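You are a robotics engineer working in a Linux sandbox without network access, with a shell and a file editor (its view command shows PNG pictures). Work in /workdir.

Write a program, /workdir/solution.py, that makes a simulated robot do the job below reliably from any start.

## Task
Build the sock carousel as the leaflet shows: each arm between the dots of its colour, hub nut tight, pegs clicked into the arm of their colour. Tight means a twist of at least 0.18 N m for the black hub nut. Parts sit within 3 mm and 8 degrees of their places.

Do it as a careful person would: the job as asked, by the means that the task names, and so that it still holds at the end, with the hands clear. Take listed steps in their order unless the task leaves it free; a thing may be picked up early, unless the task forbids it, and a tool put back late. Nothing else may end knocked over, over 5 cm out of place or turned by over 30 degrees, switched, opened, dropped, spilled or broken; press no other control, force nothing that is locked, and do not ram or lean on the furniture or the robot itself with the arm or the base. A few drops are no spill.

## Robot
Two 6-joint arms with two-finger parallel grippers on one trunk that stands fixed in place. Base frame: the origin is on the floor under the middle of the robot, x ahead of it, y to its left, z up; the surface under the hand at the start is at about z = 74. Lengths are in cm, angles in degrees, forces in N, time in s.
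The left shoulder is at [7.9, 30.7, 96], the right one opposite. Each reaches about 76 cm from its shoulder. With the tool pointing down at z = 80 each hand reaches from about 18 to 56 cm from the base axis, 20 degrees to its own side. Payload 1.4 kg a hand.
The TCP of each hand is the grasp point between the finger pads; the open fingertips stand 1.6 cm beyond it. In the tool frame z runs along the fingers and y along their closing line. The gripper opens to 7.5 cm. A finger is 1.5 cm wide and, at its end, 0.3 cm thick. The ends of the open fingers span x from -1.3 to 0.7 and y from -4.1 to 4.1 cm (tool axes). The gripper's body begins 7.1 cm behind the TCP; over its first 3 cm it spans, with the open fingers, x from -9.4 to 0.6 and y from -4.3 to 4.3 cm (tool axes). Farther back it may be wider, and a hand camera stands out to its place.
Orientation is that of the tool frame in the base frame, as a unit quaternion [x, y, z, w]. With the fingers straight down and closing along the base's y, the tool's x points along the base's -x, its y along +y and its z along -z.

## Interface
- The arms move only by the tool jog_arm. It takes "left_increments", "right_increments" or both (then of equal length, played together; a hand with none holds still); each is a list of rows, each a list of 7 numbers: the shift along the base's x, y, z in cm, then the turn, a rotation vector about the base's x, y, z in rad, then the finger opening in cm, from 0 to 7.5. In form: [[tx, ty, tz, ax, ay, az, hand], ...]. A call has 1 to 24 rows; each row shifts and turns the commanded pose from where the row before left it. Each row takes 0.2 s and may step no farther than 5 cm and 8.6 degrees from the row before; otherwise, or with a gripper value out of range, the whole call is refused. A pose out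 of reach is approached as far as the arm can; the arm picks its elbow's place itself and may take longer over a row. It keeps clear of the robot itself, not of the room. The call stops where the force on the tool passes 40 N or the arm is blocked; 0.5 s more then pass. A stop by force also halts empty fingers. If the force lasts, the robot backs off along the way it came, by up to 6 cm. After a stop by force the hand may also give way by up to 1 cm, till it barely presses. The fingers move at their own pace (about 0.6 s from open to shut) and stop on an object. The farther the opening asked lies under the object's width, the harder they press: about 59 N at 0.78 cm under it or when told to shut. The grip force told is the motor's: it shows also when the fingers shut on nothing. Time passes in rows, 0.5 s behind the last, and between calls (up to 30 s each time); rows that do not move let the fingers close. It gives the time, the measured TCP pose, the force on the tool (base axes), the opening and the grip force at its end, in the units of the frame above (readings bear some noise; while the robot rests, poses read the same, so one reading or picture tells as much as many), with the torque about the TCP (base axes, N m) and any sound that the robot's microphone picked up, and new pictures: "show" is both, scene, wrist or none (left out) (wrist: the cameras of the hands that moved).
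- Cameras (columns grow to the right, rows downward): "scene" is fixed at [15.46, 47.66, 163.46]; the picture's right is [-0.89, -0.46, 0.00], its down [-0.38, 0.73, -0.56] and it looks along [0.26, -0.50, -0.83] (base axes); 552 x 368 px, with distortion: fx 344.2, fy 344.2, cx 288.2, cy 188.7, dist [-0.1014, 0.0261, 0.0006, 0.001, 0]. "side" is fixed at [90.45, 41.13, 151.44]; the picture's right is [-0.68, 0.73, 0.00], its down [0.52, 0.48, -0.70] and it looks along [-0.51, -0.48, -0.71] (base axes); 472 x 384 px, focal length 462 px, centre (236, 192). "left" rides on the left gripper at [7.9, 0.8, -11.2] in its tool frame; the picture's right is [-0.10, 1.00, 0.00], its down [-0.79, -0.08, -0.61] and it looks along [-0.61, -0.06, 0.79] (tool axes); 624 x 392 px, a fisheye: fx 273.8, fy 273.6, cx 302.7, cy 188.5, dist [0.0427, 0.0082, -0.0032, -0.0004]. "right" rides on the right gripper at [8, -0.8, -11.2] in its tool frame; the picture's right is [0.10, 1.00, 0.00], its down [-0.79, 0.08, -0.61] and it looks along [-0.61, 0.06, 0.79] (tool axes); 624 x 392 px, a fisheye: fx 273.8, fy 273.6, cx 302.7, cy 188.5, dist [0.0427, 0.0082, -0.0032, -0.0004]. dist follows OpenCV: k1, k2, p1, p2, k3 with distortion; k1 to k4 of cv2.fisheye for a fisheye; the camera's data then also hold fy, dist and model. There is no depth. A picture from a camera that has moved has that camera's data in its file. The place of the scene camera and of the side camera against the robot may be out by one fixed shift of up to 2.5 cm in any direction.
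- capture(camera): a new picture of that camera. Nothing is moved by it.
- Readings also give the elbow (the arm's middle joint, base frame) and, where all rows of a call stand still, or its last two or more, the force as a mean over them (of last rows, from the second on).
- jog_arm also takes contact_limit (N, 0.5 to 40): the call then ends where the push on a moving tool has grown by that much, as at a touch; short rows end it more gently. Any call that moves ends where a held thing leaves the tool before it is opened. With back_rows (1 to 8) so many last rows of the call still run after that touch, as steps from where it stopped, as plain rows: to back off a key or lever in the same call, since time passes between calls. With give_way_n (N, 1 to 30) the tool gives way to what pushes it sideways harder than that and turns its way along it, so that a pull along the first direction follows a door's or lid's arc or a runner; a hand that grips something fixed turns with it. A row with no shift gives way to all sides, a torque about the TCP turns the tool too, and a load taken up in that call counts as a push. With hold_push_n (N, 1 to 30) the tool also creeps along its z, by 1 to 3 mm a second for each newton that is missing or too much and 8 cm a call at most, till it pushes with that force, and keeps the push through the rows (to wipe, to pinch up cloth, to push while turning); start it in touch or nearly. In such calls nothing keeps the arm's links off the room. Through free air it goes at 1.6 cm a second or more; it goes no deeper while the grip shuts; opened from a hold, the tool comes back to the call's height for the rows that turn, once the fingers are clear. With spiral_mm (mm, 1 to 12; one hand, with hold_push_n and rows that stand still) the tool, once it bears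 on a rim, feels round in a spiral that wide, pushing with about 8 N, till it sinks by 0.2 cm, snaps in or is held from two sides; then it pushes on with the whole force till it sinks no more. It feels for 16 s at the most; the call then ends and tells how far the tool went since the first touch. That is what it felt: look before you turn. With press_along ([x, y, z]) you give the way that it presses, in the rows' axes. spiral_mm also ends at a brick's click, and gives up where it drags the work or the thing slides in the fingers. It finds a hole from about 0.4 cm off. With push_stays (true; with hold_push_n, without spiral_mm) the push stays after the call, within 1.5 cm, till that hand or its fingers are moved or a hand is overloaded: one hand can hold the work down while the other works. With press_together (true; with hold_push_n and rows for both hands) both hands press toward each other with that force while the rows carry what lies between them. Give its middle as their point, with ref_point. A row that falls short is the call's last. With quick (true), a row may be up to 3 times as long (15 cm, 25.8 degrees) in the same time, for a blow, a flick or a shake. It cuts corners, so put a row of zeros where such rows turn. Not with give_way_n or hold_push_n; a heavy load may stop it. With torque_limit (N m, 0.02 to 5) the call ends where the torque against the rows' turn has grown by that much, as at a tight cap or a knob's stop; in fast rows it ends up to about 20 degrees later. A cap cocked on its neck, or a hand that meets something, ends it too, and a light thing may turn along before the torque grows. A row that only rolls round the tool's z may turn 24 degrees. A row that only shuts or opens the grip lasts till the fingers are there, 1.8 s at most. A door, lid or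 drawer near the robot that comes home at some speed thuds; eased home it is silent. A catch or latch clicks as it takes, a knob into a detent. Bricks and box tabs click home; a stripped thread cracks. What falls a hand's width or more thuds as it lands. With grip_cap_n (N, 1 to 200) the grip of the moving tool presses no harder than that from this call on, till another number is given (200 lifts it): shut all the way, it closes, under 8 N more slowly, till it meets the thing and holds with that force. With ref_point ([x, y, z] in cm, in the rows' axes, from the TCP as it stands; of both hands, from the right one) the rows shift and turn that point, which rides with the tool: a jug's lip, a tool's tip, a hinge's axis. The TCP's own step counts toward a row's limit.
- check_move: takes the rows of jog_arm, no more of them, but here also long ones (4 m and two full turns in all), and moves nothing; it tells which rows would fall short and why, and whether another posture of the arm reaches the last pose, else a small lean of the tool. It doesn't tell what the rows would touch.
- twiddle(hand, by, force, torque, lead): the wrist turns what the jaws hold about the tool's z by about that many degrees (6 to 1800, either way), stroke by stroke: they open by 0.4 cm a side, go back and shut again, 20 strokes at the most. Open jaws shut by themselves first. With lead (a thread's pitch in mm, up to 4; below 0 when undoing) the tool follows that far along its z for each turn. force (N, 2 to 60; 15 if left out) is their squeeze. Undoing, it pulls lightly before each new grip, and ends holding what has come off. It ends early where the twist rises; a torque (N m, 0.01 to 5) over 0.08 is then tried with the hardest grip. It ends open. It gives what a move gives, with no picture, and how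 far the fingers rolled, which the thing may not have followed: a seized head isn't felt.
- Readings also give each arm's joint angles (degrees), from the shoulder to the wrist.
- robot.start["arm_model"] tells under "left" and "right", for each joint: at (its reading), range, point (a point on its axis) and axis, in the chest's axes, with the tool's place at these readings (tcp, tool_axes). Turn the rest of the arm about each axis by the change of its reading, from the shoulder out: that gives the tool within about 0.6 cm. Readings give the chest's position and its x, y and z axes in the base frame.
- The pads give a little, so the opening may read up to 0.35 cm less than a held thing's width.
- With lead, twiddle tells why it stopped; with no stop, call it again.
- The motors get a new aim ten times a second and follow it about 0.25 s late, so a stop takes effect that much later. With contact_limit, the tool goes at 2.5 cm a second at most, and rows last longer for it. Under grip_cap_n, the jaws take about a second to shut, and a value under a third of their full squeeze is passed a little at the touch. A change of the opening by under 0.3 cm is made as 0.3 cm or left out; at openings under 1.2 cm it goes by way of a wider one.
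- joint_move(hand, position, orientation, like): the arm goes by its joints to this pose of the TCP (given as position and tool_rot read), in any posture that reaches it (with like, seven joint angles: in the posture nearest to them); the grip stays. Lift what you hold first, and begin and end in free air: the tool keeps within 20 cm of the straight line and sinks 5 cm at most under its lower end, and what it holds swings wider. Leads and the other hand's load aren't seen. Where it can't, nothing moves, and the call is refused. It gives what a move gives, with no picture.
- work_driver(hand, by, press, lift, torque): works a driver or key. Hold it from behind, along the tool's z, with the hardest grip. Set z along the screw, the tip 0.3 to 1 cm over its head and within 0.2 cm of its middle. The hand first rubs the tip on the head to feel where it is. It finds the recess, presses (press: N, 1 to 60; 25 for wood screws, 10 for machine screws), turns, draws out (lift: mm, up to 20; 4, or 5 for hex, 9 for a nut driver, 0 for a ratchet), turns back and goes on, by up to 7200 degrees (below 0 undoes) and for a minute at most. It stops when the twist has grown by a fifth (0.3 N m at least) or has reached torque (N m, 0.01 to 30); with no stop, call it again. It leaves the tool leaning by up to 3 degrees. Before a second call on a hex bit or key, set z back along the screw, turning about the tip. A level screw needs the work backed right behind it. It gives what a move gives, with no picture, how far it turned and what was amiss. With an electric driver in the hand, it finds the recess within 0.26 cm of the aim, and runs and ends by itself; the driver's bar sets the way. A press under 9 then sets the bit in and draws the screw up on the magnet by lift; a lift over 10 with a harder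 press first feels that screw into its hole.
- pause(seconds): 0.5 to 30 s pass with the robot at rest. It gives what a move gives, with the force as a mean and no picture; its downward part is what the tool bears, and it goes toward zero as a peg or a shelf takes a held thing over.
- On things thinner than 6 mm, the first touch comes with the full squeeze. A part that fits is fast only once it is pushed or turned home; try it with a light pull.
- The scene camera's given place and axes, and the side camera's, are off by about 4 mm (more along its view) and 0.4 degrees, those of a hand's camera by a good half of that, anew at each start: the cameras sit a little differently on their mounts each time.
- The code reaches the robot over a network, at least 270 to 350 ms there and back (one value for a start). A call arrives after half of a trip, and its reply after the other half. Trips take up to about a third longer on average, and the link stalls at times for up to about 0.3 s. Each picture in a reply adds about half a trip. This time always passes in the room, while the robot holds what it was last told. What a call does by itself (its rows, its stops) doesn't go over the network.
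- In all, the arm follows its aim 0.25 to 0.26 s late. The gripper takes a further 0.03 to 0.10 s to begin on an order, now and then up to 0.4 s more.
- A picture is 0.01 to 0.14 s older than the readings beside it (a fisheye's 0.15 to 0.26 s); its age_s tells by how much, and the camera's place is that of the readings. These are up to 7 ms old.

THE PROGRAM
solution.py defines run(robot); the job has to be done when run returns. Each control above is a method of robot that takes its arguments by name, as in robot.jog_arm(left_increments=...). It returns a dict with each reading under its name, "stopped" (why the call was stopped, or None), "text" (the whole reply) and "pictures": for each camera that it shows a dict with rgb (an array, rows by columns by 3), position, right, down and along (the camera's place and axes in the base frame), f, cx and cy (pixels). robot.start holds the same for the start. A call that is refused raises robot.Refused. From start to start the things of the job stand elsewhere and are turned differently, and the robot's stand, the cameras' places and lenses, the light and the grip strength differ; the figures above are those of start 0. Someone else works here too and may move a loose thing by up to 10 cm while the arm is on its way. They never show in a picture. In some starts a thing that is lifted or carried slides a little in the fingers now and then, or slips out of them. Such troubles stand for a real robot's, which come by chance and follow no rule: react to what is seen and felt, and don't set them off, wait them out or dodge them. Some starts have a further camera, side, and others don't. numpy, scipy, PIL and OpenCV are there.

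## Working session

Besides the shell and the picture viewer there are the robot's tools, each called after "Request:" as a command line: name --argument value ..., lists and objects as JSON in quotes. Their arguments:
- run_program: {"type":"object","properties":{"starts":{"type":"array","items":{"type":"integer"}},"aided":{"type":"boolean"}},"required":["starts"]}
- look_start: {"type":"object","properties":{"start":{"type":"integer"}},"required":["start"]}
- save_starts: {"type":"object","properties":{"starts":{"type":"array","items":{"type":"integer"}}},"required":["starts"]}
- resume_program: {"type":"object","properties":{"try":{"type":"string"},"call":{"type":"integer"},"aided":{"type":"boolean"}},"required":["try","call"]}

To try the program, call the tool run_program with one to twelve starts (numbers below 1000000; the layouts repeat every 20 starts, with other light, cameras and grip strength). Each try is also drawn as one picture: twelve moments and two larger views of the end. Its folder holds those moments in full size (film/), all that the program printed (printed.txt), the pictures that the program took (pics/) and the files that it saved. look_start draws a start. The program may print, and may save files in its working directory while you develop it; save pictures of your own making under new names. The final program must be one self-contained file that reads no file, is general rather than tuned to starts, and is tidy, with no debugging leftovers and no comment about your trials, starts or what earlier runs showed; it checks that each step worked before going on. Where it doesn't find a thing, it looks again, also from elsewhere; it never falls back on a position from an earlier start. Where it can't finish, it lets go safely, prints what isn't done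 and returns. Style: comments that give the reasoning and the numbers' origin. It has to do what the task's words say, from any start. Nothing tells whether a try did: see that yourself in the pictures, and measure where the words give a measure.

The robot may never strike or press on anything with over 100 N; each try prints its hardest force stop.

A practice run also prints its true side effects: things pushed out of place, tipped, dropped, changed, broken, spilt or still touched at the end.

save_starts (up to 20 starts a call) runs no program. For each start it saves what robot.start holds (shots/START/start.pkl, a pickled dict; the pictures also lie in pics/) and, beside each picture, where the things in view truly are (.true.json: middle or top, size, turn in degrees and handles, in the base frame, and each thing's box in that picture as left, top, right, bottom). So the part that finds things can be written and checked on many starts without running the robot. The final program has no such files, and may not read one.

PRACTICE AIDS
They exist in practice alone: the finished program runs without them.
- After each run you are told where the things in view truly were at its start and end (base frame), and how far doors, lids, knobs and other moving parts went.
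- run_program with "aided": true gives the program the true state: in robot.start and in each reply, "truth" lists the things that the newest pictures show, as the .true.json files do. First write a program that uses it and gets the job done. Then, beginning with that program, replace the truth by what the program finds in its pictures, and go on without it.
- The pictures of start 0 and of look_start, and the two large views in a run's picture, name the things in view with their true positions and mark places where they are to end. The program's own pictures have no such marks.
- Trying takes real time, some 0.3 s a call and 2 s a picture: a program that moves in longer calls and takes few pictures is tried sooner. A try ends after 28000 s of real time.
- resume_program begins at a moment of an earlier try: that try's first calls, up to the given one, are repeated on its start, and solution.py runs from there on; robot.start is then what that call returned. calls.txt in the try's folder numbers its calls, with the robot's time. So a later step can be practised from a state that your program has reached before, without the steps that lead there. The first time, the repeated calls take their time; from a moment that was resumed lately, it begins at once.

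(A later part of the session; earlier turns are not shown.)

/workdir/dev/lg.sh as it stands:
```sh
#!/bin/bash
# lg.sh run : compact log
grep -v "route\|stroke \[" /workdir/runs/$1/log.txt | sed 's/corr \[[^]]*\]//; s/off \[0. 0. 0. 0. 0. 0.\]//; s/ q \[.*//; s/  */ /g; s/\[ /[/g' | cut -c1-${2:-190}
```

Request:
run_program --starts '[0,1,2,3,4,6,7,8,9,13,16,19]' --aided true

```text
start 0: the program ran to its end; ended at 1503 s after 711 calls; force stops 0; side effects: none; picture: runs/026_start0/film.png
truly, at the start (base frame, cm): red carousel arm middle [32.5, -36.0, 75.6], turned -90.0 degrees; orange carousel arm middle [32.5, 14.0, 75.6], turned -90.0 degrees; yellow carousel arm middle [37.5, -36.0, 75.6], turned -90.0 degrees; green carousel arm middle [42.5, 14.0, 75.6], turned -90.0 degrees; blue carousel arm middle [42.5, -36.0, 75.6], turned -90.0 degrees; purple carousel arm middle [37.5, 14.0, 75.6], turned -90.0 degrees; red swivel peg middle [55.0, 9.5, 78.7], turned 0.0 degrees; red swivel peg middle [49.0, -41.9, 78.7], turned 0.0 degrees; orange swivel peg middle [49.0, 14.7, 78.7], turned 0.0 degrees; orange swivel peg middle [49.0, -31.5, 78.7], turned 0.0 degrees; yellow swivel peg middle [55.0, -41.9, 78.7], turned 0.0 degrees; yellow swivel peg middle [55.0, 14.7, 78.7], turned 0.0 degrees; green swivel peg middle [55.0, -31.5, 78.7], turned 0.0 degrees; green swivel peg middle [49.0, 19.9, 78.7], turned 0.0 degrees; blue swivel peg middle [49.0, -36.7, 78.7], turned 0.0 degrees; blue swivel peg middle [49.0, 9.5, 78.7], turned 0.0 degrees
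truly, at the end (base frame, cm): red carousel arm middle [43.9, -16.2, 76.4], turned 70.0 degrees; orange carousel arm middle [51.7, -14.8, 76.4], turned 130.0 degrees; yellow carousel arm middle [54.5, -7.4, 76.4], turned 10.0 degrees; green carousel arm middle [49.4, -1.3, 76.4], turned -110.0 degrees; blue carousel arm middle [41.6, -2.6, 76.4], turned -50.0 degrees; purple carousel arm middle [38.9, -10.1, 76.4], turned -170.0 degrees; red swivel peg middle [44.8, -13.8, 79.8], turned -51.0 degrees; red swivel peg middle [49.0, -41.9, 78.7], turned 0.0 degrees; orange swivel peg middle [50.1, -12.9, 79.8], turned -51.0 degrees; orange swivel peg middle [53.3, -16.8, 79.8], turned 25.0 degrees; yellow swivel peg middle [57.0, -7.0, 79.8], turned 26.0 degrees; yellow swivel peg middle [52.0, -7.9, 79.8], turned -35.0 degrees; green swivel peg middle [48.6, -3.7, 79.8], turned 42.0 degrees; green swivel peg middle [50.3, 1.0, 79.8], turned -35.0 degrees; blue swivel peg middle [43.2, -4.5, 79.8], turned 40.0 degrees; blue swivel peg middle [48.9, 9.5, 78.7], turned 4.0 degrees

start 1: the program ran to its end; ended at 2037 s after 913 calls; force stops 0; side effects: none; picture: runs/026_start1/film.png
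truly, at the start (base frame, cm): red carousel arm middle [32.5, -36.0, 75.6], turned -90.0 degrees; orange carousel arm middle [32.5, 14.0, 75.6], turned -90.0 degrees; yellow carousel arm middle [37.5, -36.0, 75.6], turned -90.0 degrees; green carousel arm middle [42.5, 14.0, 75.6], turned -90.0 degrees; blue carousel arm middle [42.5, -36.0, 75.6], turned -90.0 degrees; purple carousel arm middle [37.5, 14.0, 75.6], turned -90.0 degrees; red swivel peg middle [55.0, 9.5, 78.7], turned 0.0 degrees; red swivel peg middle [49.0, -41.9, 78.7], turned 0.0 degrees; orange swivel peg middle [49.0, 14.7, 78.7], turned 0.0 degrees; orange swivel peg middle [49.0, -31.5, 78.7], turned 0.0 degrees; yellow swivel peg middle [55.0, -41.9, 78.7], turned 0.0 degrees; yellow swivel peg middle [55.0, 14.7, 78.7], turned 0.0 degrees; green swivel peg middle [55.0, -31.5, 78.7], turned 0.0 degrees; green swivel peg middle [49.0, 19.9, 78.7], turned 0.0 degrees; blue swivel peg middle [49.0, -36.7, 78.7], turned 0.0 degrees; blue swivel peg middle [49.0, 9.5, 78.7], turned 0.0 degrees
truly, at the end (base frame, cm): red carousel arm middle [53.3, -14.1, 76.4], turned 90.0 degrees; orange carousel arm middle [60.2, -10.1, 76.4], turned 151.0 degrees; yellow carousel arm middle [60.1, -2.2, 76.4], turned 30.0 degrees; green carousel arm middle [53.3, 1.8, 76.4], turned -90.0 degrees; blue carousel arm middle [46.4, -2.3, 76.4], turned -30.0 degrees; purple carousel arm middle [46.5, -10.2, 76.4], turned -150.0 degrees; red swivel peg middle [53.3, -11.6, 79.8], turned -46.0 degrees; red swivel peg middle [53.3, -16.6, 79.8], turned 15.0 degrees; orange swivel peg middle [58.0, -8.9, 79.8], turned -45.0 degrees; orange swivel peg middle [62.3, -11.4, 79.9], turned 0.0 degrees; yellow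 swivel peg middle [57.9, -3.4, 79.8], turned 30.0 degrees; yellow swivel peg middle [62.3, -0.9, 79.9], turned -13.0 degrees; green swivel peg middle [53.3, -0.7, 79.8], turned 30.0 degrees; green swivel peg middle [53.3, 4.3, 79.8], turned -30.0 degrees; blue swivel peg middle [48.6, -3.5, 79.8], turned 30.0 degrees; blue swivel peg middle [44.2, -0.9, 79.8], turned -46.0 degrees

start 2: the program ran to its end; ended at 1874 s after 865 calls; force stops 0; side effects: none; picture: runs/026_start2/film.png
truly, at the start (base frame, cm): red carousel arm middle [37.5, -26.0, 75.6], turned -90.0 degrees; orange carousel arm middle [37.5, 24.0, 75.6], turned -90.0 degrees; yellow carousel arm middle [42.5, -26.0, 75.6], turned -90.0 degrees; green carousel arm middle [47.5, 24.0, 75.6], turned -90.0 degrees; blue carousel arm middle [47.5, -26.0, 75.6], turned -90.0 degrees; purple carousel arm middle [42.5, 24.0, 75.6], turned -90.0 degrees; red swivel peg middle [60.0, 19.5, 78.7], turned 0.0 degrees; red swivel peg middle [54.0, -31.9, 78.7], turned 0.0 degrees; orange swivel peg middle [54.0, 24.7, 78.7], turned 0.0 degrees; orange swivel peg middle [54.0, -21.5, 78.7], turned 0.0 degrees; yellow swivel peg middle [60.0, -31.9, 78.7], turned 0.0 degrees; yellow swivel peg middle [60.0, 24.7, 78.7], turned 0.0 degrees; green swivel peg middle [60.0, -21.5, 78.7], turned 0.0 degrees; green swivel peg middle [54.0, 29.9, 78.7], turned 0.0 degrees; blue swivel peg middle [54.0, -26.7, 78.7], turned 0.0 degrees; blue swivel peg middle [54.0, 19.5, 78.7], turned 0.0 degrees
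truly, at the end (base frame, cm): red carousel arm middle [44.0, -2.0, 76.4], turned -150.0 degrees; orange carousel arm middle [50.8, -6.1, 76.4], turned -90.0 degrees; yellow carousel arm middle [57.7, -2.1, 76.4], turned 150.0 degrees; green carousel arm middle [57.7, 5.8, 76.4], turned -150.0 degrees; blue carousel arm middle [50.8, 9.8, 76.4], turned 90.0 degrees; purple carousel arm middle [44.0, 5.8, 76.4], turned -30.0 degrees; red swivel peg middle [46.2, -0.8, 79.8], turned -45.0 degrees; red swivel peg middle [41.8, -3.2, 79.8], turned 30.0 degrees; orange swivel peg middle [50.8, -3.6, 79.8], turned -45.0 degrees; orange swivel peg middle [50.8, -8.6, 79.8], turned 30.0 degrees; yellow swivel peg middle [59.8, -3.3, 79.8], turned 30.0 degrees; yellow swivel peg middle [55.5, -0.8, 79.9], turned -30.0 degrees; green swivel peg middle [55.5, 4.5, 79.8], turned 30.0 degrees; green swivel peg middle [59.9, 7.0, 79.8], turned -30.0 degrees; blue swivel peg middle [50.8, 7.3, 79.8], turned 47.0 degrees; blue swivel peg middle [50.8, 12.3, 79.8], turned -29.0 degrees

start 3: the program ran to its end; ended at 1503 s after 695 calls; force stops 0; side effects: none; picture: runs/026_start3/film.png
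truly, at the start (base frame, cm): red carousel arm middle [27.5, -31.0, 75.6], turned -90.0 degrees; orange carousel arm middle [27.5, 19.0, 75.6], turned -90.0 degrees; yellow carousel arm middle [32.5, -31.0, 75.6], turned -90.0 degrees; green carousel arm middle [37.9, 17.9, 75.6], turned 83.0 degrees; blue carousel arm middle [37.5, -31.0, 75.6], turned -90.0 degrees; purple carousel arm middle [32.5, 19.0, 75.6], turned -90.0 degrees; red swivel peg middle [50.0, 14.5, 78.7], turned 0.0 degrees; red swivel peg middle [44.0, -36.9, 78.7], turned 0.0 degrees; orange swivel peg middle [44.0, 19.7, 78.7], turned 0.0 degrees; orange swivel peg middle [44.0, -26.5, 78.7], turned 0.0 degrees; yellow swivel peg middle [50.0, -36.9, 78.7], turned 0.0 degrees; yellow swivel peg middle [50.0, 19.7, 78.7], turned 0.0 degrees; green swivel peg middle [50.0, -26.5, 78.7], turned 0.0 degrees; green swivel peg middle [44.0, 24.9, 78.7], turned 0.0 degrees; blue swivel peg middle [44.0, -31.7, 78.7], turned 0.0 degrees; blue swivel peg middle [44.0, 14.5, 78.7], turned 0.0 degrees
truly, at the end (base frame, cm): red carousel arm middle [38.1, -14.1, 76.4], turned -92.0 degrees; orange carousel arm middle [45.0, -10.3, 76.4], turned 149.0 degrees; yellow carousel arm middle [45.2, -2.4, 76.4], turned -152.0 degrees; green carousel arm middle [38.5, 1.8, 76.4], turned 88.0 degrees; blue carousel arm middle [31.5, -2.0, 76.4], turned -32.0 degrees; purple carousel arm middle [31.3, -9.9, 76.4], turned 29.0 degrees; red swivel peg middle [38.1, -11.6, 79.8], turned -46.0 degrees; red swivel peg middle [38.0, -16.6, 79.8], turned 14.0 degrees; orange swivel peg middle [42.9, -9.0, 79.8], turned -46.0 degrees; orange swivel peg middle [47.1, -11.6, 79.8], turned 29.0 degrees; yellow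 swivel peg middle [43.0, -3.6, 79.8], turned 43.0 degrees; yellow swivel peg middle [47.4, -1.2, 79.8], turned -31.0 degrees; green swivel peg middle [38.4, -0.7, 79.8], turned 43.0 degrees; green swivel peg middle [38.5, 4.3, 79.8], turned -16.0 degrees; blue swivel peg middle [29.3, -0.7, 79.8], turned 59.0 degrees; blue swivel peg middle [33.6, -3.3, 79.8], turned -47.0 degrees

start 4: the program ran to its end; ended at 1595 s after 713 calls; force stops 0; side effects: none; picture: runs/026_start4/film.png
truly, at the start (base frame, cm): red carousel arm middle [27.5, -31.0, 75.6], turned -90.0 degrees; orange carousel arm middle [27.5, 19.0, 75.6], turned -90.0 degrees; yellow carousel arm middle [32.5, -31.0, 75.6], turned -90.0 degrees; green carousel arm middle [37.5, 19.0, 75.6], turned -90.0 degrees; blue carousel arm middle [37.5, -31.0, 75.6], turned -90.0 degrees; purple carousel arm middle [32.5, 19.0, 75.6], turned -90.0 degrees; red swivel peg middle [50.0, 14.5, 78.7], turned 0.0 degrees; red swivel peg middle [44.0, -36.9, 78.7], turned 0.0 degrees; orange swivel peg middle [44.0, 19.7, 78.7], turned 0.0 degrees; orange swivel peg middle [44.0, -26.5, 78.7], turned 0.0 degrees; yellow swivel peg middle [50.0, -36.9, 78.7], turned 0.0 degrees; yellow swivel peg middle [50.0, 19.7, 78.7], turned 0.0 degrees; green swivel peg middle [50.0, -26.5, 78.7], turned 0.0 degrees; green swivel peg middle [44.0, 24.9, 78.7], turned 0.0 degrees; blue swivel peg middle [44.0, -31.7, 78.7], turned 0.0 degrees; blue swivel peg middle [44.0, 14.5, 78.7], turned 0.0 degrees
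truly, at the end (base frame, cm): red carousel arm middle [38.4, -13.9, 76.4], turned 88.0 degrees; orange carousel arm middle [45.4, -10.3, 76.4], turned 147.0 degrees; yellow carousel arm middle [45.7, -2.4, 76.4], turned 27.0 degrees; green carousel arm middle [39.1, 1.9, 76.4], turned -93.0 degrees; blue carousel arm middle [32.1, -1.8, 76.4], turned -32.0 degrees; purple carousel arm middle [31.7, -9.7, 76.4], turned 27.0 degrees; red swivel peg middle [38.5, -11.4, 79.8], turned -48.0 degrees; red swivel peg middle [38.3, -16.4, 79.8], turned 13.0 degrees; orange swivel peg middle [43.3, -8.9, 79.8], turned -47.0 degrees; orange swivel peg middle [47.5, -11.6, 79.8], turned 28.0 degrees; yellow swivel peg middle [43.5, -3.6, 79.8], turned 28.0 degrees; yellow swivel peg middle [47.9, -1.3, 79.8], turned -32.0 degrees; green swivel peg middle [38.9, -0.6, 79.8], turned 44.0 degrees; green swivel peg middle [39.2, 4.4, 79.8], turned -17.0 degrees; blue swivel peg middle [34.2, -3.1, 79.8], turned 43.0 degrees; blue swivel peg middle [30.0, -0.4, 79.8], turned -48.0 degrees

start 6: the program ran to its end; ended at 1523 s after 697 calls; force stops 0; side effects: none; picture: runs/026_start6/film.png
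truly, at the start (base frame, cm): red carousel arm middle [27.5, -31.0, 75.6], turned -90.0 degrees; orange carousel arm middle [27.5, 19.0, 75.6], turned -90.0 degrees; yellow carousel arm middle [32.5, -31.0, 75.6], turned -90.0 degrees; green carousel arm middle [37.5, 19.0, 75.6], turned -90.0 degrees; blue carousel arm middle [37.5, -31.0, 75.6], turned -90.0 degrees; purple carousel arm middle [32.5, 19.0, 75.6], turned -90.0 degrees; red swivel peg middle [50.0, 14.5, 78.7], turned 0.0 degrees; red swivel peg middle [44.0, -36.9, 78.7], turned 0.0 degrees; orange swivel peg middle [44.0, 19.7, 78.7], turned 0.0 degrees; orange swivel peg middle [44.0, -26.5, 78.7], turned 0.0 degrees; yellow swivel peg middle [50.0, -36.9, 78.7], turned 0.0 degrees; yellow swivel peg middle [50.0, 19.7, 78.7], turned 0.0 degrees; green swivel peg middle [50.0, -26.5, 78.7], turned 0.0 degrees; green swivel peg middle [44.0, 24.9, 78.7], turned 0.0 degrees; blue swivel peg middle [44.0, -31.7, 78.7], turned 0.0 degrees; blue swivel peg middle [44.0, 14.5, 78.7], turned 0.0 degrees
truly, at the end (base frame, cm): red carousel arm middle [37.8, -12.4, 76.4], turned -100.0 degrees; orange carousel arm middle [45.2, -9.6, 76.4], turned -40.0 degrees; yellow carousel arm middle [46.6, -1.8, 76.4], turned -160.0 degrees; green carousel arm middle [40.5, 3.2, 76.4], turned -100.0 degrees; blue carousel arm middle [33.1, 0.5, 76.4], turned 140.0 degrees; purple carousel arm middle [31.8, -7.3, 76.4], turned 20.0 degrees; red swivel peg middle [38.2, -9.9, 79.8], turned -55.0 degrees; red swivel peg middle [37.4, -14.8, 79.8], turned 6.0 degrees; orange swivel peg middle [43.3, -8.0, 79.8], turned -40.0 degrees; orange swivel peg middle [47.1, -11.2, 79.8], turned 21.0 degrees; yellow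 swivel peg middle [44.3, -2.7, 79.8], turned 35.0 degrees; yellow swivel peg middle [49.0, -1.0, 79.8], turned -39.0 degrees; green swivel peg middle [40.1, 0.8, 79.8], turned 51.0 degrees; green swivel peg middle [41.0, 5.7, 79.8], turned -39.0 degrees; blue swivel peg middle [31.2, 2.2, 79.8], turned 51.0 degrees; blue swivel peg middle [35.0, -1.1, 79.8], turned -39.0 degrees

start 7: the program ran to its end; ended at 1477 s after 690 calls; force stops 0; side effects: none; picture: runs/026_start7/film.png
truly, at the start (base frame, cm): red carousel arm middle [32.5, -41.0, 75.6], turned -90.0 degrees; orange carousel arm middle [32.5, 9.0, 75.6], turned -90.0 degrees; yellow carousel arm middle [37.5, -41.0, 75.6], turned -90.0 degrees; green carousel arm middle [42.5, 9.0, 75.6], turned -90.0 degrees; blue carousel arm middle [42.5, -41.0, 75.6], turned -90.0 degrees; purple carousel arm middle [37.5, 9.0, 75.6], turned -90.0 degrees; red swivel peg middle [55.0, 4.5, 78.7], turned 0.0 degrees; red swivel peg middle [49.0, -46.9, 78.7], turned 0.0 degrees; orange swivel peg middle [49.0, 9.7, 78.7], turned 0.0 degrees; orange swivel peg middle [49.0, -36.5, 78.7], turned 0.0 degrees; yellow swivel peg middle [55.0, -46.9, 78.7], turned 0.0 degrees; yellow swivel peg middle [55.0, 9.7, 78.7], turned 0.0 degrees; green swivel peg middle [55.0, -36.5, 78.7], turned 0.0 degrees; green swivel peg middle [49.0, 14.9, 78.7], turned 0.0 degrees; blue swivel peg middle [49.0, -41.7, 78.7], turned 0.0 degrees; blue swivel peg middle [49.0, 4.5, 78.7], turned 0.0 degrees
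truly, at the end (base frame, cm): red carousel arm middle [44.7, -24.4, 76.4], turned 93.0 degrees; orange carousel arm middle [51.3, -20.1, 76.4], turned 152.0 degrees; yellow carousel arm middle [51.0, -12.2, 76.4], turned 32.0 degrees; green carousel arm middle [43.9, -8.6, 76.4], turned -88.0 degrees; blue carousel arm middle [37.3, -12.8, 76.4], turned -27.0 degrees; purple carousel arm middle [37.6, -20.7, 76.4], turned -148.0 degrees; red swivel peg middle [44.5, -21.9, 79.8], turned -58.0 degrees; red swivel peg middle [44.7, -26.8, 79.8], turned 3.0 degrees; orange swivel peg middle [53.5, -21.3, 79.8], turned 47.0 degrees; orange swivel peg middle [49.1, -18.9, 79.8], turned 18.0 degrees; yellow swivel peg middle [53.1, -10.9, 79.8], turned 18.0 degrees; yellow swivel peg middle [48.9, -13.6, 79.8], turned -43.0 degrees; green swivel peg middle [44.0, -11.1, 79.8], turned 33.0 degrees; green swivel peg middle [43.8, -6.1, 79.8], turned -43.0 degrees; blue swivel peg middle [39.5, -14.0, 79.8], turned 33.0 degrees; blue swivel peg middle [35.1, -11.7, 79.8], turned -57.0 degrees

start 8: the program ran to its end; ended at 1201 s after 535 calls; force stops 1, the hardest at 40 N; side effects: sock blue peg1 is still touched; picture: runs/026_start8/film.png
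truly, at the start (base frame, cm): red carousel arm middle [37.5, -21.0, 75.6], turned -90.0 degrees; orange carousel arm middle [37.4, 27.9, 75.6], turned -86.0 degrees; yellow carousel arm middle [42.5, -21.0, 75.6], turned -90.0 degrees; green carousel arm middle [47.5, 29.0, 75.6], turned -90.0 degrees; blue carousel arm middle [47.5, -21.0, 75.6], turned -90.0 degrees; purple carousel arm middle [42.5, 29.0, 75.6], turned -90.0 degrees; red swivel peg middle [60.0, 24.5, 78.7], turned 0.0 degrees; red swivel peg middle [54.0, -26.9, 78.7], turned 0.0 degrees; orange swivel peg middle [54.0, 29.7, 78.7], turned 0.0 degrees; orange swivel peg middle [54.0, -16.5, 78.7], turned 0.0 degrees; yellow swivel peg middle [60.0, -26.9, 78.7], turned 0.0 degrees; yellow swivel peg middle [60.0, 29.7, 78.7], turned 0.0 degrees; green swivel peg middle [60.0, -16.5, 78.7], turned 0.0 degrees; green swivel peg middle [54.0, 34.9, 78.7], turned 0.0 degrees; blue swivel peg middle [54.0, -21.7, 78.7], turned 0.0 degrees; blue swivel peg middle [54.0, 24.5, 78.7], turned 0.0 degrees
truly, at the end (base frame, cm): red carousel arm middle [59.4, 15.3, 77.5], turned -76.0 degrees; orange carousel arm middle [65.1, 20.8, 78.1], turned -15.0 degrees; yellow carousel arm middle [63.2, 28.3, 79.5], turned -136.0 degrees; green carousel arm middle [55.6, 30.5, 80.4], turned 104.0 degrees; blue carousel arm middle [49.9, 25.0, 79.8], turned -15.0 degrees; purple carousel arm middle [51.8, 17.4, 78.3], turned 44.0 degrees; red swivel peg middle [59.0, 17.1, 81.3], turned -15.0 degrees; red swivel peg middle [54.0, -26.9, 78.7], turned 0.0 degrees; orange swivel peg middle [62.9, 20.8, 81.7], turned -15.0 degrees; orange swivel peg middle [54.0, -16.5, 78.7], turned 0.0 degrees; yellow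 swivel peg middle [61.6, 26.0, 82.7], turned 59.0 degrees; yellow swivel peg middle [67.4, 34.5, 74.6], turned -170.0 degrees; green swivel peg middle [56.4, 27.5, 83.2], turned 60.0 degrees; green swivel peg middle [53.5, 36.5, 78.7], turned 18.0 degrees; blue swivel peg middle [54.0, -21.7, 78.7], turned 0.0 degrees; blue swivel peg middle [52.5, 24.4, 83.2], turned 1.0 degrees

start 9: the program ran to its end; ended at 1623 s after 743 calls; force stops 0; side effects: none; picture: runs/026_start9/film.png
truly, at the start (base frame, cm): red carousel arm middle [27.5, -31.0, 75.6], turned -90.0 degrees; orange carousel arm middle [27.5, 19.0, 75.6], turned -90.0 degrees; yellow carousel arm middle [32.5, -31.0, 75.6], turned -90.0 degrees; green carousel arm middle [37.5, 19.0, 75.6], turned -90.0 degrees; blue carousel arm middle [37.5, -31.0, 75.6], turned -90.0 degrees; purple carousel arm middle [32.5, 19.0, 75.6], turned -90.0 degrees; red swivel peg middle [50.0, 14.5, 78.7], turned 0.0 degrees; red swivel peg middle [44.0, -36.9, 78.7], turned 0.0 degrees; orange swivel peg middle [44.0, 19.7, 78.7], turned 0.0 degrees; orange swivel peg middle [44.0, -26.5, 78.7], turned 0.0 degrees; yellow swivel peg middle [50.0, -36.9, 78.7], turned 0.0 degrees; yellow swivel peg middle [50.0, 19.7, 78.7], turned 0.0 degrees; green swivel peg middle [50.0, -26.5, 78.7], turned 0.0 degrees; green swivel peg middle [44.0, 24.9, 78.7], turned 0.0 degrees; blue swivel peg middle [44.0, -31.7, 78.7], turned 0.0 degrees; blue swivel peg middle [44.0, 14.5, 78.7], turned 0.0 degrees
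truly, at the end (base frame, cm): red carousel arm middle [39.7, -13.8, 76.4], turned -95.0 degrees; orange carousel arm middle [46.8, -10.4, 76.4], turned 145.0 degrees; yellow carousel arm middle [47.5, -2.6, 76.4], turned -155.0 degrees; green carousel arm middle [41.0, 2.0, 76.4], turned -95.0 degrees; blue carousel arm middle [33.9, -1.4, 76.4], turned 145.0 degrees; purple carousel arm middle [33.2, -9.3, 76.4], turned 25.0 degrees; red swivel peg middle [39.9, -11.3, 79.8], turned -50.0 degrees; red swivel peg middle [39.4, -16.3, 79.8], turned 11.0 degrees; orange swivel peg middle [44.8, -9.0, 79.8], turned -49.0 degrees; orange swivel peg middle [48.9, -11.9, 79.8], turned 26.0 degrees; yellow swivel peg middle [45.3, -3.6, 79.8], turned 41.0 degrees; yellow swivel peg middle [49.8, -1.5, 79.8], turned -35.0 degrees; green swivel peg middle [40.8, -0.5, 79.8], turned 41.0 degrees; green swivel peg middle [41.2, 4.4, 79.8], turned -20.0 degrees; blue swivel peg middle [31.9, 0.0, 79.8], turned 56.0 degrees; blue swivel peg middle [36.0, -2.8, 79.8], turned -50.0 degrees

start 13: the program ran to its end; ended at 1615 s after 729 calls; force stops 0; side effects: none; picture: runs/026_start13/film.png
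truly, at the start (base frame, cm): red carousel arm middle [32.5, -31.0, 75.6], turned -90.0 degrees; orange carousel arm middle [32.5, 19.0, 75.6], turned -90.0 degrees; yellow carousel arm middle [37.5, -31.0, 75.6], turned -90.0 degrees; green carousel arm middle [42.5, 19.0, 75.6], turned -90.0 degrees; blue carousel arm middle [42.5, -31.0, 75.6], turned -90.0 degrees; purple carousel arm middle [37.5, 19.0, 75.6], turned -90.0 degrees; red swivel peg middle [55.0, 14.5, 78.7], turned 0.0 degrees; red swivel peg middle [49.0, -36.9, 78.7], turned 0.0 degrees; orange swivel peg middle [49.0, 19.7, 78.7], turned 0.0 degrees; orange swivel peg middle [49.0, -26.5, 78.7], turned 0.0 degrees; yellow swivel peg middle [55.0, -36.9, 78.7], turned 0.0 degrees; yellow swivel peg middle [55.0, 19.7, 78.7], turned 0.0 degrees; green swivel peg middle [55.0, -26.5, 78.7], turned 0.0 degrees; green swivel peg middle [49.0, 24.9, 78.7], turned 0.0 degrees; blue swivel peg middle [49.0, -31.7, 78.7], turned 0.0 degrees; blue swivel peg middle [49.0, 14.5, 78.7], turned 0.0 degrees
truly, at the end (base frame, cm): red carousel arm middle [43.3, -12.8, 76.4], turned 78.0 degrees; orange carousel arm middle [50.8, -10.4, 76.4], turned 137.0 degrees; yellow carousel arm middle [52.6, -2.7, 76.4], turned 17.0 degrees; green carousel arm middle [46.7, 2.7, 76.4], turned -103.0 degrees; blue carousel arm middle [39.2, 0.3, 76.4], turned -43.0 degrees; purple carousel arm middle [37.5, -7.4, 76.4], turned -163.0 degrees; red swivel peg middle [43.8, -10.3, 79.8], turned -42.0 degrees; red swivel peg middle [42.8, -15.2, 79.8], turned 3.0 degrees; orange swivel peg middle [49.0, -8.7, 79.8], turned -43.0 degrees; orange swivel peg middle [52.7, -12.1, 79.8], turned 18.0 degrees; yellow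 swivel peg middle [50.2, -3.4, 79.8], turned 33.0 degrees; yellow swivel peg middle [55.0, -2.0, 79.8], turned -27.0 degrees; green swivel peg middle [46.2, 0.2, 79.8], turned 33.0 degrees; green swivel peg middle [47.3, 5.1, 79.8], turned -27.0 degrees; blue swivel peg middle [41.0, -1.4, 79.8], turned 32.0 degrees; blue swivel peg middle [37.4, 2.0, 79.8], turned -42.0 degrees

start 16: the program ran to its end; ended at 270 s after 118 calls; force stops 0; side effects: none; picture: runs/026_start16/film.png
truly, at the start (base frame, cm): red carousel arm middle [37.5, -21.0, 75.6], turned -90.0 degrees; orange carousel arm middle [37.5, 29.0, 75.6], turned -90.0 degrees; yellow carousel arm middle [42.5, -21.0, 75.6], turned -90.0 degrees; green carousel arm middle [47.5, 29.0, 75.6], turned -90.0 degrees; blue carousel arm middle [47.5, -21.0, 75.6], turned -90.0 degrees; purple carousel arm middle [42.5, 29.0, 75.6], turned -90.0 degrees; red swivel peg middle [60.0, 24.5, 78.7], turned 0.0 degrees; red swivel peg middle [54.0, -26.9, 78.7], turned 0.0 degrees; orange swivel peg middle [54.0, 29.7, 78.7], turned 0.0 degrees; orange swivel peg middle [54.0, -16.5, 78.7], turned 0.0 degrees; yellow swivel peg middle [60.0, -26.9, 78.7], turned 0.0 degrees; yellow swivel peg middle [60.0, 29.7, 78.7], turned 0.0 degrees; green swivel peg middle [60.0, -16.5, 78.7], turned 0.0 degrees; green swivel peg middle [54.0, 34.9, 78.7], turned 0.0 degrees; blue swivel peg middle [54.0, -21.7, 78.7], turned 0.0 degrees; blue swivel peg middle [54.0, 24.5, 78.7], turned 0.0 degrees
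truly, at the end (base frame, cm): red carousel arm middle [37.5, -21.0, 75.6], turned -90.0 degrees; orange carousel arm middle [56.2, 0.3, 76.4], turned -30.0 degrees; yellow carousel arm middle [49.4, -23.3, 75.6], turned -93.0 degrees; green carousel arm middle [49.3, 12.2, 76.4], turned -90.0 degrees; blue carousel arm middle [42.5, 8.3, 76.4], turned -30.0 degrees; purple carousel arm middle [42.4, 0.3, 76.4], turned 30.0 degrees; red swivel peg middle [60.0, 24.5, 78.7], turned 0.0 degrees; red swivel peg middle [54.0, -26.9, 78.7], turned 0.0 degrees; orange swivel peg middle [54.0, 29.7, 78.7], turned 0.0 degrees; orange swivel peg middle [54.0, -16.5, 78.7], turned 0.0 degrees; yellow swivel peg middle [60.0, -26.9, 78.7], turned 0.0 degrees; yellow swivel peg middle [60.0, 29.7, 78.7], turned 0.0 degrees; green swivel peg middle [60.0, -16.5, 78.7], turned 0.0 degrees; green swivel peg middle [54.0, 34.9, 78.7], turned 0.0 degrees; blue swivel peg middle [54.0, -21.7, 78.7], turned 0.0 degrees; blue swivel peg middle [54.0, 24.5, 78.7], turned 0.0 degrees

start 19: the program ran to its end; ended at 893 s after 397 calls; force stops 0; side effects: none; picture: runs/026_start19/film.png
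truly, at the start (base frame, cm): red carousel arm middle [37.5, -36.0, 75.6], turned -90.0 degrees; orange carousel arm middle [37.5, 14.0, 75.6], turned -90.0 degrees; yellow carousel arm middle [42.5, -36.0, 75.6], turned -90.0 degrees; green carousel arm middle [47.5, 14.0, 75.6], turned -90.0 degrees; blue carousel arm middle [47.5, -36.0, 75.6], turned -90.0 degrees; purple carousel arm middle [42.5, 14.0, 75.6], turned -90.0 degrees; red swivel peg middle [60.0, 9.5, 78.7], turned 0.0 degrees; red swivel peg middle [54.0, -41.9, 78.7], turned 0.0 degrees; orange swivel peg middle [54.0, 14.7, 78.7], turned 0.0 degrees; orange swivel peg middle [54.0, -31.5, 78.7], turned 0.0 degrees; yellow swivel peg middle [60.0, -41.9, 78.7], turned 0.0 degrees; yellow swivel peg middle [60.0, 14.7, 78.7], turned 0.0 degrees; green swivel peg middle [60.0, -31.5, 78.7], turned 0.0 degrees; green swivel peg middle [54.0, 19.9, 78.7], turned 0.0 degrees; blue swivel peg middle [54.0, -36.7, 78.7], turned 0.0 degrees; blue swivel peg middle [54.0, 9.5, 78.7], turned 0.0 degrees
truly, at the end (base frame, cm): red carousel arm middle [37.6, -35.9, 75.6], turned -90.0 degrees; orange carousel arm middle [64.8, -9.1, 76.4], turned 156.0 degrees; yellow carousel arm middle [64.0, -1.3, 76.4], turned 36.0 degrees; green carousel arm middle [56.8, 1.9, 76.4], turned -84.0 degrees; blue carousel arm middle [50.3, -2.8, 76.4], turned -24.0 degrees; purple carousel arm middle [51.2, -10.6, 76.4], turned -144.0 degrees; red swivel peg middle [60.1, 9.6, 78.7], turned 0.0 degrees; red swivel peg middle [54.1, -41.8, 78.7], turned 0.0 degrees; orange swivel peg middle [54.1, 14.8, 78.7], turned 0.0 degrees; orange swivel peg middle [54.1, -31.4, 78.7], turned 0.0 degrees; yellow swivel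 peg middle [60.1, -41.8, 78.7], turned 0.0 degrees; yellow swivel peg middle [60.1, 14.8, 78.7], turned 0.0 degrees; green swivel peg middle [60.1, -31.4, 78.7], turned 0.0 degrees; green swivel peg middle [54.1, 20.0, 78.7], turned 0.0 degrees; blue swivel peg middle [54.1, -36.6, 78.7], turned 0.0 degrees; blue swivel peg middle [54.1, 9.6, 78.7], turned 0.0 degrees
```

```bash
cd /workdir/dev; for s in 0 1 2 3 4 6 7 8 9 13 16 19; do echo "== $s: $(grep -c 'pressed True' ../runs/026_start$s/log.txt) snaps, $(grep -c 'pressed False' ../runs/026_start$s/log.txt) misses, $(tail -1 ../runs/026_start$s/log.txt)"; grep "PRINT\|TEXT\|PUT BACK" ../runs/026_start$s/log.txt | grep -v "heard: snap'\]" | cut -c1-150 | head -24; done
```

```text
== 0: 10 snaps, 0 misses, [ 711 1502.4] cpu 54.573140106 pics 206
[ 647 1373.8] PRINT the blue peg is not seen in the fingers
[ 651 1381.2] PRINT the blue peg is not seen in the fingers
[ 651 1381.2]   PUT BACK blue peg
[ 673 1425.3] PRINT the blue peg is not seen in the fingers
[ 677 1432.9] PRINT the blue peg is not seen in the fingers
[ 677 1432.9]   PUT BACK blue peg
[ 697 1472.4] PRINT the blue peg is not seen in the fingers
[ 699 1475.5] PRINT the blue peg is not seen in the fingers
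[ 699 1475.5] PRINT Not finished: the blue peg is not seen in the fingers
[ 699 1475.5]   PUT BACK blue peg
== 1: 12 snaps, 0 misses, [ 913 2036.5] cpu 69.898847049 pics 264
[  96  220.1] PRINT the purple arm does not go onto its pins
[ 151  342.0] PRINT the purple arm does not go onto its pins
[ 151  342.0]   PUT BACK purple arm
[ 153  346.7] PRINT the right hand cannot reach its aim
[ 179  419.2] PRINT the right hand does not settle
[ 179  419.2]   PUT BACK purple arm
== 2: 12 snaps, 0 misses, [ 865 1874.2] cpu 64.467953442 pics 235
[ 462 1004.9] PRINT the right hand's picture does not fit the model
[ 479 1043.3] PRINT the right hand's picture does not fit the model
[ 494 1077.6] PRINT the right hand's picture does not fit the model
[ 511 1116.5] PRINT the right hand's picture does not fit the model
[ 528 1154.8] PRINT the right hand's picture does not fit the model
== 3: 12 snaps, 0 misses, [ 695 1502.9] cpu 55.723479542 pics 205
[ 160  348.8] PRINT the nut is not where it was
== 4: 12 snaps, 0 misses, [ 713 1595.3] cpu 55.145063043 pics 203
== 6: 12 snaps, 0 misses, [ 697 1523.1] cpu 53.976187703 pics 197
== 7: 12 snaps, 0 misses, [ 690 1477.1] cpu 52.616958856 pics 196
[ 140  305.5] PRINT the red arm is not where it was
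== 8: 5 snaps, 0 misses, [ 535 1200.4] cpu 63.216693952 pics 153
[ 507 1119.6]   TEXT ['heard: snap', 'stops so far: 1, the hardest at 40 N', 'stopped in row 3 (left hand): the force on the tool passed its limit at 
[ 507 1119.6] PRINT the left hand was stopped: stopped in row 3 (left hand): the force on the tool passed its limit at 40 N (the readings are from aft
[ 508 1122.7]   TEXT ['stops so far: 1, the hardest at 40 N']
[ 509 1122.7] PRINT the left hand's picture does not fit the model
[ 510 1128.0]   TEXT ['stops so far: 1, the hardest at 40 N']
[ 512 1133.7]   TEXT ['stops so far: 1, the hardest at 40 N']
[ 514 1139.5]   TEXT ['stops so far: 1, the hardest at 40 N']
[ 516 1145.0]   TEXT ['stops so far: 1, the hardest at 40 N']
[ 518 1151.3]   TEXT ['stops so far: 1, the hardest at 40 N']
[ 519 1151.3] PRINT the left hand's camera does not find the wheel and the board
[ 520 1158.8]   TEXT ['stops so far: 1, the hardest at 40 N']
[ 521 1158.8] PRINT the left hand's picture does not fit the model
[ 522 1164.2]   TEXT ['stops so far: 1, the hardest at 40 N']
[ 524 1169.8]   TEXT ['stops so far: 1, the hardest at 40 N']
[ 526 1175.8]   TEXT ['stops so far: 1, the hardest at 40 N']
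[ 528 1181.5]   TEXT ['stops so far: 1, the hardest at 40 N']
[ 530 1187.8]   TEXT ['stops so far: 1, the hardest at 40 N']
[ 531 1187.8] PRINT the left hand's camera does not find the wheel and the board
[ 532 1195.4]   TEXT ['stops so far: 1, the hardest at 40 N']
[ 533 1195.4] PRINT the left hand's picture does not fit the model
[ 533 1195.4] PRINT Not finished: the left hand's picture does not fit the model
[ 533 1195.4]   PUT BACK blue peg
[ 534 1200.4]   TEXT ['stops so far: 1, the hardest at 40 N']
[ 535 1200.4] PRINT the left hand's picture does not fit the model
== 9: 12 snaps, 0 misses, [ 743 1622.4] cpu 57.769507118 pics 207
[  26   65.3] PRINT the green arm is not between the fingers
[  28   68.3] PRINT the green arm is not where it was
[  40   91.4] PRINT the green arm is not between the fingers
== 13: 12 snaps, 0 misses, [ 729 1614.8] cpu 54.051267016 pics 203
[ 161  373.0] PRINT the red arm is not where it was
[ 710 1577.1] PRINT the blue peg is not seen in the fingers
== 16: 0 snaps, 0 misses, [ 118  270.0] cpu 14.342566491 pics 43
[ 116  259.4] PRINT the yellow arm is not where it was
[ 116  259.4] PRINT no way to take the yellow arm to its place
[ 116  259.4] PRINT no way to take the yellow arm to its place
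[ 116  259.4] PRINT no way to take the yellow arm to its place
[ 116  259.4] PRINT no way to take the yellow arm to its place
[ 116  259.4] PRINT no way to take the yellow arm to its place
[ 116  259.4] PRINT Not finished: no way to take the yellow arm to its place
== 19: 0 snaps, 0 misses, [ 397  892.4] cpu 40.20871149 pics 155
[  99  230.3] PRINT the purple arm does not go onto its pins
[ 150  338.4] PRINT the purple arm does not go onto its pins
[ 150  338.4]   PUT BACK purple arm
[ 221  492.2] PRINT the purple arm does not go onto its pins
[ 274  608.5] PRINT the purple arm does not go onto its pins
[ 274  608.5]   PUT BACK purple arm
[ 276  613.0] PRINT the right hand cannot reach its aim
[ 395  881.5] PRINT no way to take the red arm to its place
[ 395  881.5] PRINT no way to take the red arm to its place
[ 395  881.5] PRINT no way to take the red arm to its place
[ 395  881.5] PRINT no way to take the red arm to its place
[ 395  881.5] PRINT no way to take the red arm to its place
[ 395  881.5] PRINT no way to take the red arm to its place
[ 395  881.5] PRINT Not finished: no way to take the red arm to its place
```

```bash
cd /workdir/dev; for s in 0 1 2 3 4 6 7 8 9 13; do echo "== $s: $(grep 'pressed' ../runs/026_start$s/log.txt | awk '{for(i=1;i<=NF;i++) if($i=="calls") printf "%s ",$(i+1)}')"; done; for s in 0 1 2 3 4 6 7 8 9 13; do grep -B0 "look.*foot" ../runs/026_start$s/log.txt | sed 's/.*foot//' | tr -d '[]' | awk '$3<0.15{printf "(%s %s %s) ",$1,$2,$3}'; echo; done; grep -n "1119.6" ../runs/026_start8/log.txt | cut -c1-900; ./lg.sh 026_start8 230 | sed 's/wheel \[[^]]*\]//; s/off \[[^]]*\]//; s/true \[[^]]*\]//' | grep -B12 "1119.6. TEXT"
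```

```text
== 0: 6 5 5 6 5 5 6 5 5 5 
== 1: 5 5 6 5 6 5 6 5 5 5 6 5 
== 2: 6 5 5 6 6 5 5 5 5 5 5 5 
== 3: 5 5 6 5 5 5 5 5 6 5 5 6 
== 4: 5 5 5 6 5 5 5 5 6 5 5 6 
== 6: 5 5 5 5 6 5 5 5 5 5 5 5 
== 7: 6 5 5 5 5 5 5 5 5 6 6 5 
== 8: 6 5 5 5 6 
== 9: 5 5 5 5 6 5 5 6 6 5 6 5 
== 13: 5 5 6 5 5 5 5 5 4 6 5 5 
(--  ) (-0.09 -0. -0.2) (--  ) (--  ) (--  ) (-0.07 0.04 -0.19) (--  ) (--  ) (-0.07 0.06 -0.2) (--  ) (--  ) (0.07 -0.05 -0.18) (--  ) (--  ) (--  ) (-0.09 0.08 -0.2) (--  ) (--  ) (-0.03 0.03 -0.26) (--  ) (--  ) (--  ) (0.1 -0.1 -0.16) (--  ) (--  ) (-0.02 0.02 -0.41) (--  ) (--  ) (--  ) (-0.1 0.05 -0.21) (--  ) (--  ) (--  ) (-0. -0.04 -0.37) (--  ) (--  ) (--  ) 
(--  ) (--  ) (--  ) (-0.07 -0.07 -0.13) (--  ) (--  ) (--  ) (0.05 0.02 -0.17) (--  ) (--  ) (--  ) (-0.05 -0. -0.07) (--  ) (--  ) (--  ) (0.01 -0.08 -0.16) (--  ) (--  ) (--  ) (--  ) (0.04 0.08 -0.11) (--  ) (--  ) (--  ) (0.06 0.09 -0.13) (--  ) (--  ) (--  ) (0.09 0.16 -0.07) (--  ) (--  ) (--  ) (--  ) (-0.1 0.04 -0.24) (--  ) (--  ) (--  ) (0.02 -0.05 -0.18) (--  ) (--  ) (--  ) (0.14 0.1 -0.31) (--  ) (--  ) (--  ) (0.02 -0.03 -0.16) (--  ) (--  ) (--  ) (0.21 -0.13 -0.6) 
(--  ) (-0.17 0.07 -0.18) (--  ) (--  ) (--  ) (-0.06 0.02 -0.26) (--  ) (--  ) (--  ) (-0.09 0.01 -0.16) (--  ) (--  ) (--  ) (--  ) (-0.11 -0.02 -0.17) (--  ) (--  ) (--  ) (-0.04 -0.07 -0.22) (--  ) (--  ) (--  ) (0.07 -0.07 -0.16) (--  ) (--  ) (--  ) (0.11 0.06 -0.15) (--  ) (--  ) (-0.02 -0.11 -0.21) (--  ) (--  ) (-0.03 0.02 -0.19) (--  ) (--  ) (--  ) (0.11 0.01 -0.23) (--  ) (--  ) (--  ) (--  ) (0.07 -0.06 -0.22) (--  ) (--  ) (-0.08 0.02 -0.17) 
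(--  ) (--  ) (-0.17 0.01 -0.23) (--  ) (--  ) (--  ) (-0.01 0.03 -0.35) (--  ) (--  ) (--  ) (--  ) (-0.02 -0.01 -0.22) (--  ) (--  ) (--  ) (-0.02 -0.01 -0.37) (--  ) (--  ) (--  ) (-0.04 0.04 -0.34) (--  ) (--  ) (--  ) (-0.4 0.07 -0.17) (--  ) (--  ) (--  ) (0.04 -0.06 -0.22) (--  ) (--  ) (--  ) (-0.01 0.05 -0.2) (--  ) (--  ) (--  ) (--  ) (0.09 0.05 -0.23) (--  ) (--  ) (--  ) (0.02 0.05 -0.38) (--  ) (--  ) (-0.05 0.02 -0.24) (--  ) (--  ) (--  ) (-0.03 -0.01 -0.22) 
(--  ) (--  ) (--  ) (-0.17 0.01 -0.26) (--  ) (--  ) (--  ) (--  ) (-0.15 -0.04 -0.25) (--  ) (--  ) (--  ) (-0.07 -0.08 -0.23) (--  ) (--  ) (0.02 -0.04 -0.21) (--  ) (--  ) (-0.17 0.07 -0.22) (--  ) (--  ) (--  ) (-0.05 -0.03 -0.27) (--  ) (--  ) (--  ) (0.08 -0.03 -0.23) (--  ) (--  ) (--  ) (0. 0.07 -0.29) (--  ) (--  ) (--  ) (--  ) (--  ) (--  ) (-0.05 -0.11 -0.16) (--  ) (--  ) (--  ) (--  ) (--  ) (--  ) (--  ) (--  ) (--  ) (--  ) (--  ) (--  ) (-0.06 -0.01 -0.37) 
(--  ) (--  ) (-0.11 0.03 -0.29) (--  ) (--  ) (--  ) (-0.15 -0.16 -0.14) (--  ) (--  ) (--  ) (--  ) (0.06 0.09 -0.18) (--  ) (--  ) (--  ) (0.03 0.18 -0.36) (--  ) (--  ) (--  ) (--  ) (-0.05 0.07 -0.31) (--  ) (--  ) (--  ) (-0.1 0.01 -0.14) (--  ) (--  ) (--  ) (0.02 -0.08 -0.24) (--  ) (--  ) (--  ) (0. 0.04 -0.34) (--  ) (--  ) (--  ) (--  ) (-0.01 0.03 -0.35) (--  ) (--  ) (--  ) (0.07 0.07 -0.23) (--  ) (--  ) (--  ) (0.08 0.02 -0.27) (--  ) (--  ) (--  ) (0.07 -0.02 -0.2) 
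(--  ) (--  ) (-0.11 0.09 -0.15) (--  ) (--  ) (--  ) (--  ) (0.06 0.12 -0.13) (--  ) (--  ) (--  ) (0.04 0. -0.13) (--  ) (--  ) (--  ) (-0.02 -0.02 -0.28) (--  ) (--  ) (--  ) (0.03 -0.01 -0.2) (--  ) (--  ) (--  ) (-0.02 -0.12 -0.24) (--  ) (--  ) (--  ) (--  ) (0.1 0.1 -0.16) (--  ) (--  ) (0.04 -0.06 -0.17) (--  ) (--  ) (--  ) (0.05 0.02 -0.17) (--  ) (--  ) (--  ) (-0.06 -0. -0.16) (--  ) (--  ) (--  ) (0.01 0.07 -0.21) (--  ) (--  ) (--  ) (-0.06 -0.04 -0.22) 
(--  ) (--  ) (--  ) (-0.12 0.16 -0.12) (--  ) (--  ) (--  ) (-0.05 0.1 -0.19) (--  ) (--  ) (--  ) (-0.18 -0.04 -0.26) (--  ) (--  ) (--  ) (0.07 -0. -0.21) (--  ) (--  ) (--  ) (0.03 -0.11 -0.27) (--  ) (--  ) (--  ) (0.06 -0.01 -0.32) 
(--  ) (--  ) (-0.08 0.05 -0.21) (--  ) (--  ) (--  ) (0.01 -0.12 -0.16) (--  ) (--  ) (--  ) (0.05 0.11 -0.19) (--  ) (--  ) (--  ) (--  ) (-0.04 -0.02 -0.23) (--  ) (--  ) (--  ) (-0.03 0.03 -0.36) (--  ) (--  ) (--  ) (--  ) (0.01 0.05 -0.18) (--  ) (--  ) (-0.06 -0.05 -0.18) (--  ) (--  ) (--  ) (-0.07 -0.04 -0.07) (--  ) (--  ) (--  ) (0.08 0.13 -0.34) (--  ) (--  ) (--  ) (--  ) (-0.13 -0.06 -0.2) (--  ) (--  ) (-0.01 -0.01 -0.3) (--  ) (--  ) (--  ) (--  ) (-0.05 -0. -0.25) 
(--  ) (--  ) (-0.1 -0.02 -0.14) (--  ) (--  ) (--  ) (0.01 -0.05 -0.37) (--  ) (--  ) (--  ) (--  ) (--  ) (-0.09 -0.04 -0.13) (--  ) (--  ) (--  ) (0.09 0.13 -0.18) (--  ) (--  ) (--  ) (--  ) (-0.07 -0.02 -0.15) (--  ) (--  ) (--  ) (--  ) (-0.01 0.07 -0.2) (--  ) (--  ) (--  ) (-0.06 0.04 -0.23) (--  ) (--  ) (--  ) (0.03 0.06 -0.29) (--  ) (--  ) (--  ) (-0.06 0.1 -0.19) (--  ) (--  ) (--  ) (0.04 -0.01 -0.23) (--  ) (--  ) (--  ) (0.09 -0.21 -0.06) (--  ) (--  ) (--  ) (--  ) (-0.02 -0.09 -0.25) 
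446:[ 507 1119.6]   TEXT ['heard: snap', 'stops so far: 1, the hardest at 40 N', 'stopped in row 3 (left hand): the force on the tool passed its limit at 40 N (the readings are from after the stop); the commanded pose is now the measured one']
447:[ 507 1119.6] PRINT the left hand was stopped: stopped in row 3 (left hand): the force on the tool passed its limit at 40 N (the readings are from after the stop); the commanded pose is now the measured one
448:[ 507 1119.6] ==== STEP blue peg True
449:[ 507 1119.6]   route room 3.6 rows 9 top 87.0
[488 1079.3] ==== STEP blue peg True
[488 1079.3] pick left blue peg lean 10 [-7.04 52.7 65.51 49.19 1.98 5.02]
[490 1084.2] look133 l sup 0.92  -1.3 101/105 blue peg 47/48   yaw 0.0 tilt 0 est-true [-0. -0.02 -0. ] 0.2
[492 1088.7] look134 l sup 0.93  -1.3 93/97 blue peg 46/48   yaw 0.0 tilt 0 est-true [-0.01 0.01 -0. ] 0.8
[492 1088.7] settled [-0.04 0.04 0.88 -0.35 -0.05 -0.45]
[494 1094.9] width 1.12
[495 1094.9] look135 l sup 0.96  -1.5 79/83 blue peg 10/10  yaw 1.0 tilt 1 est-true [-0.02 0.03 -0. ] -0.6
[498 1102.6] look136 l sup 0.93  -1.2 149/155 blue peg 10/10   yaw -31.0 tilt 1 est-true [0.01 -0.08 -0.01] 0.2
[500 1107.0] look137 l sup 0.95  -1.2 144/149 blue peg 10/10   yaw -31.0 tilt 0 est-true [0.04 -0.12 -0. ] -0.4 foot [-0.06 0.17 1.31]
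[502 1111.4] look138 l sup 0.94  -1.2 144/148 blue peg 8/8   yaw -31.0 tilt 0 est-true [0.03 -0.14 -0.05] 0.5 foot [0.01 -0.05 0.66]
[502 1111.4] settled [0.04 0.08 0.06 -0.36 0.09 0.46]
[504 1114.2] look139 l sup 0.96  -1.2 141/144 blue peg 2/2   yaw -30.0 tilt 0 est-true [0.05 -0.2 -0.03] -0.2 foot [0.06 -0.01 -0.32]
[507 1119.6] TEXT ['heard: snap', 'stops so far: 1, the hardest at 40 N', 'stopped in row 3 (left hand): the force on the tool passed its limit at 40 N (the readings are from after the stop); the commanded pose is now the measured
```

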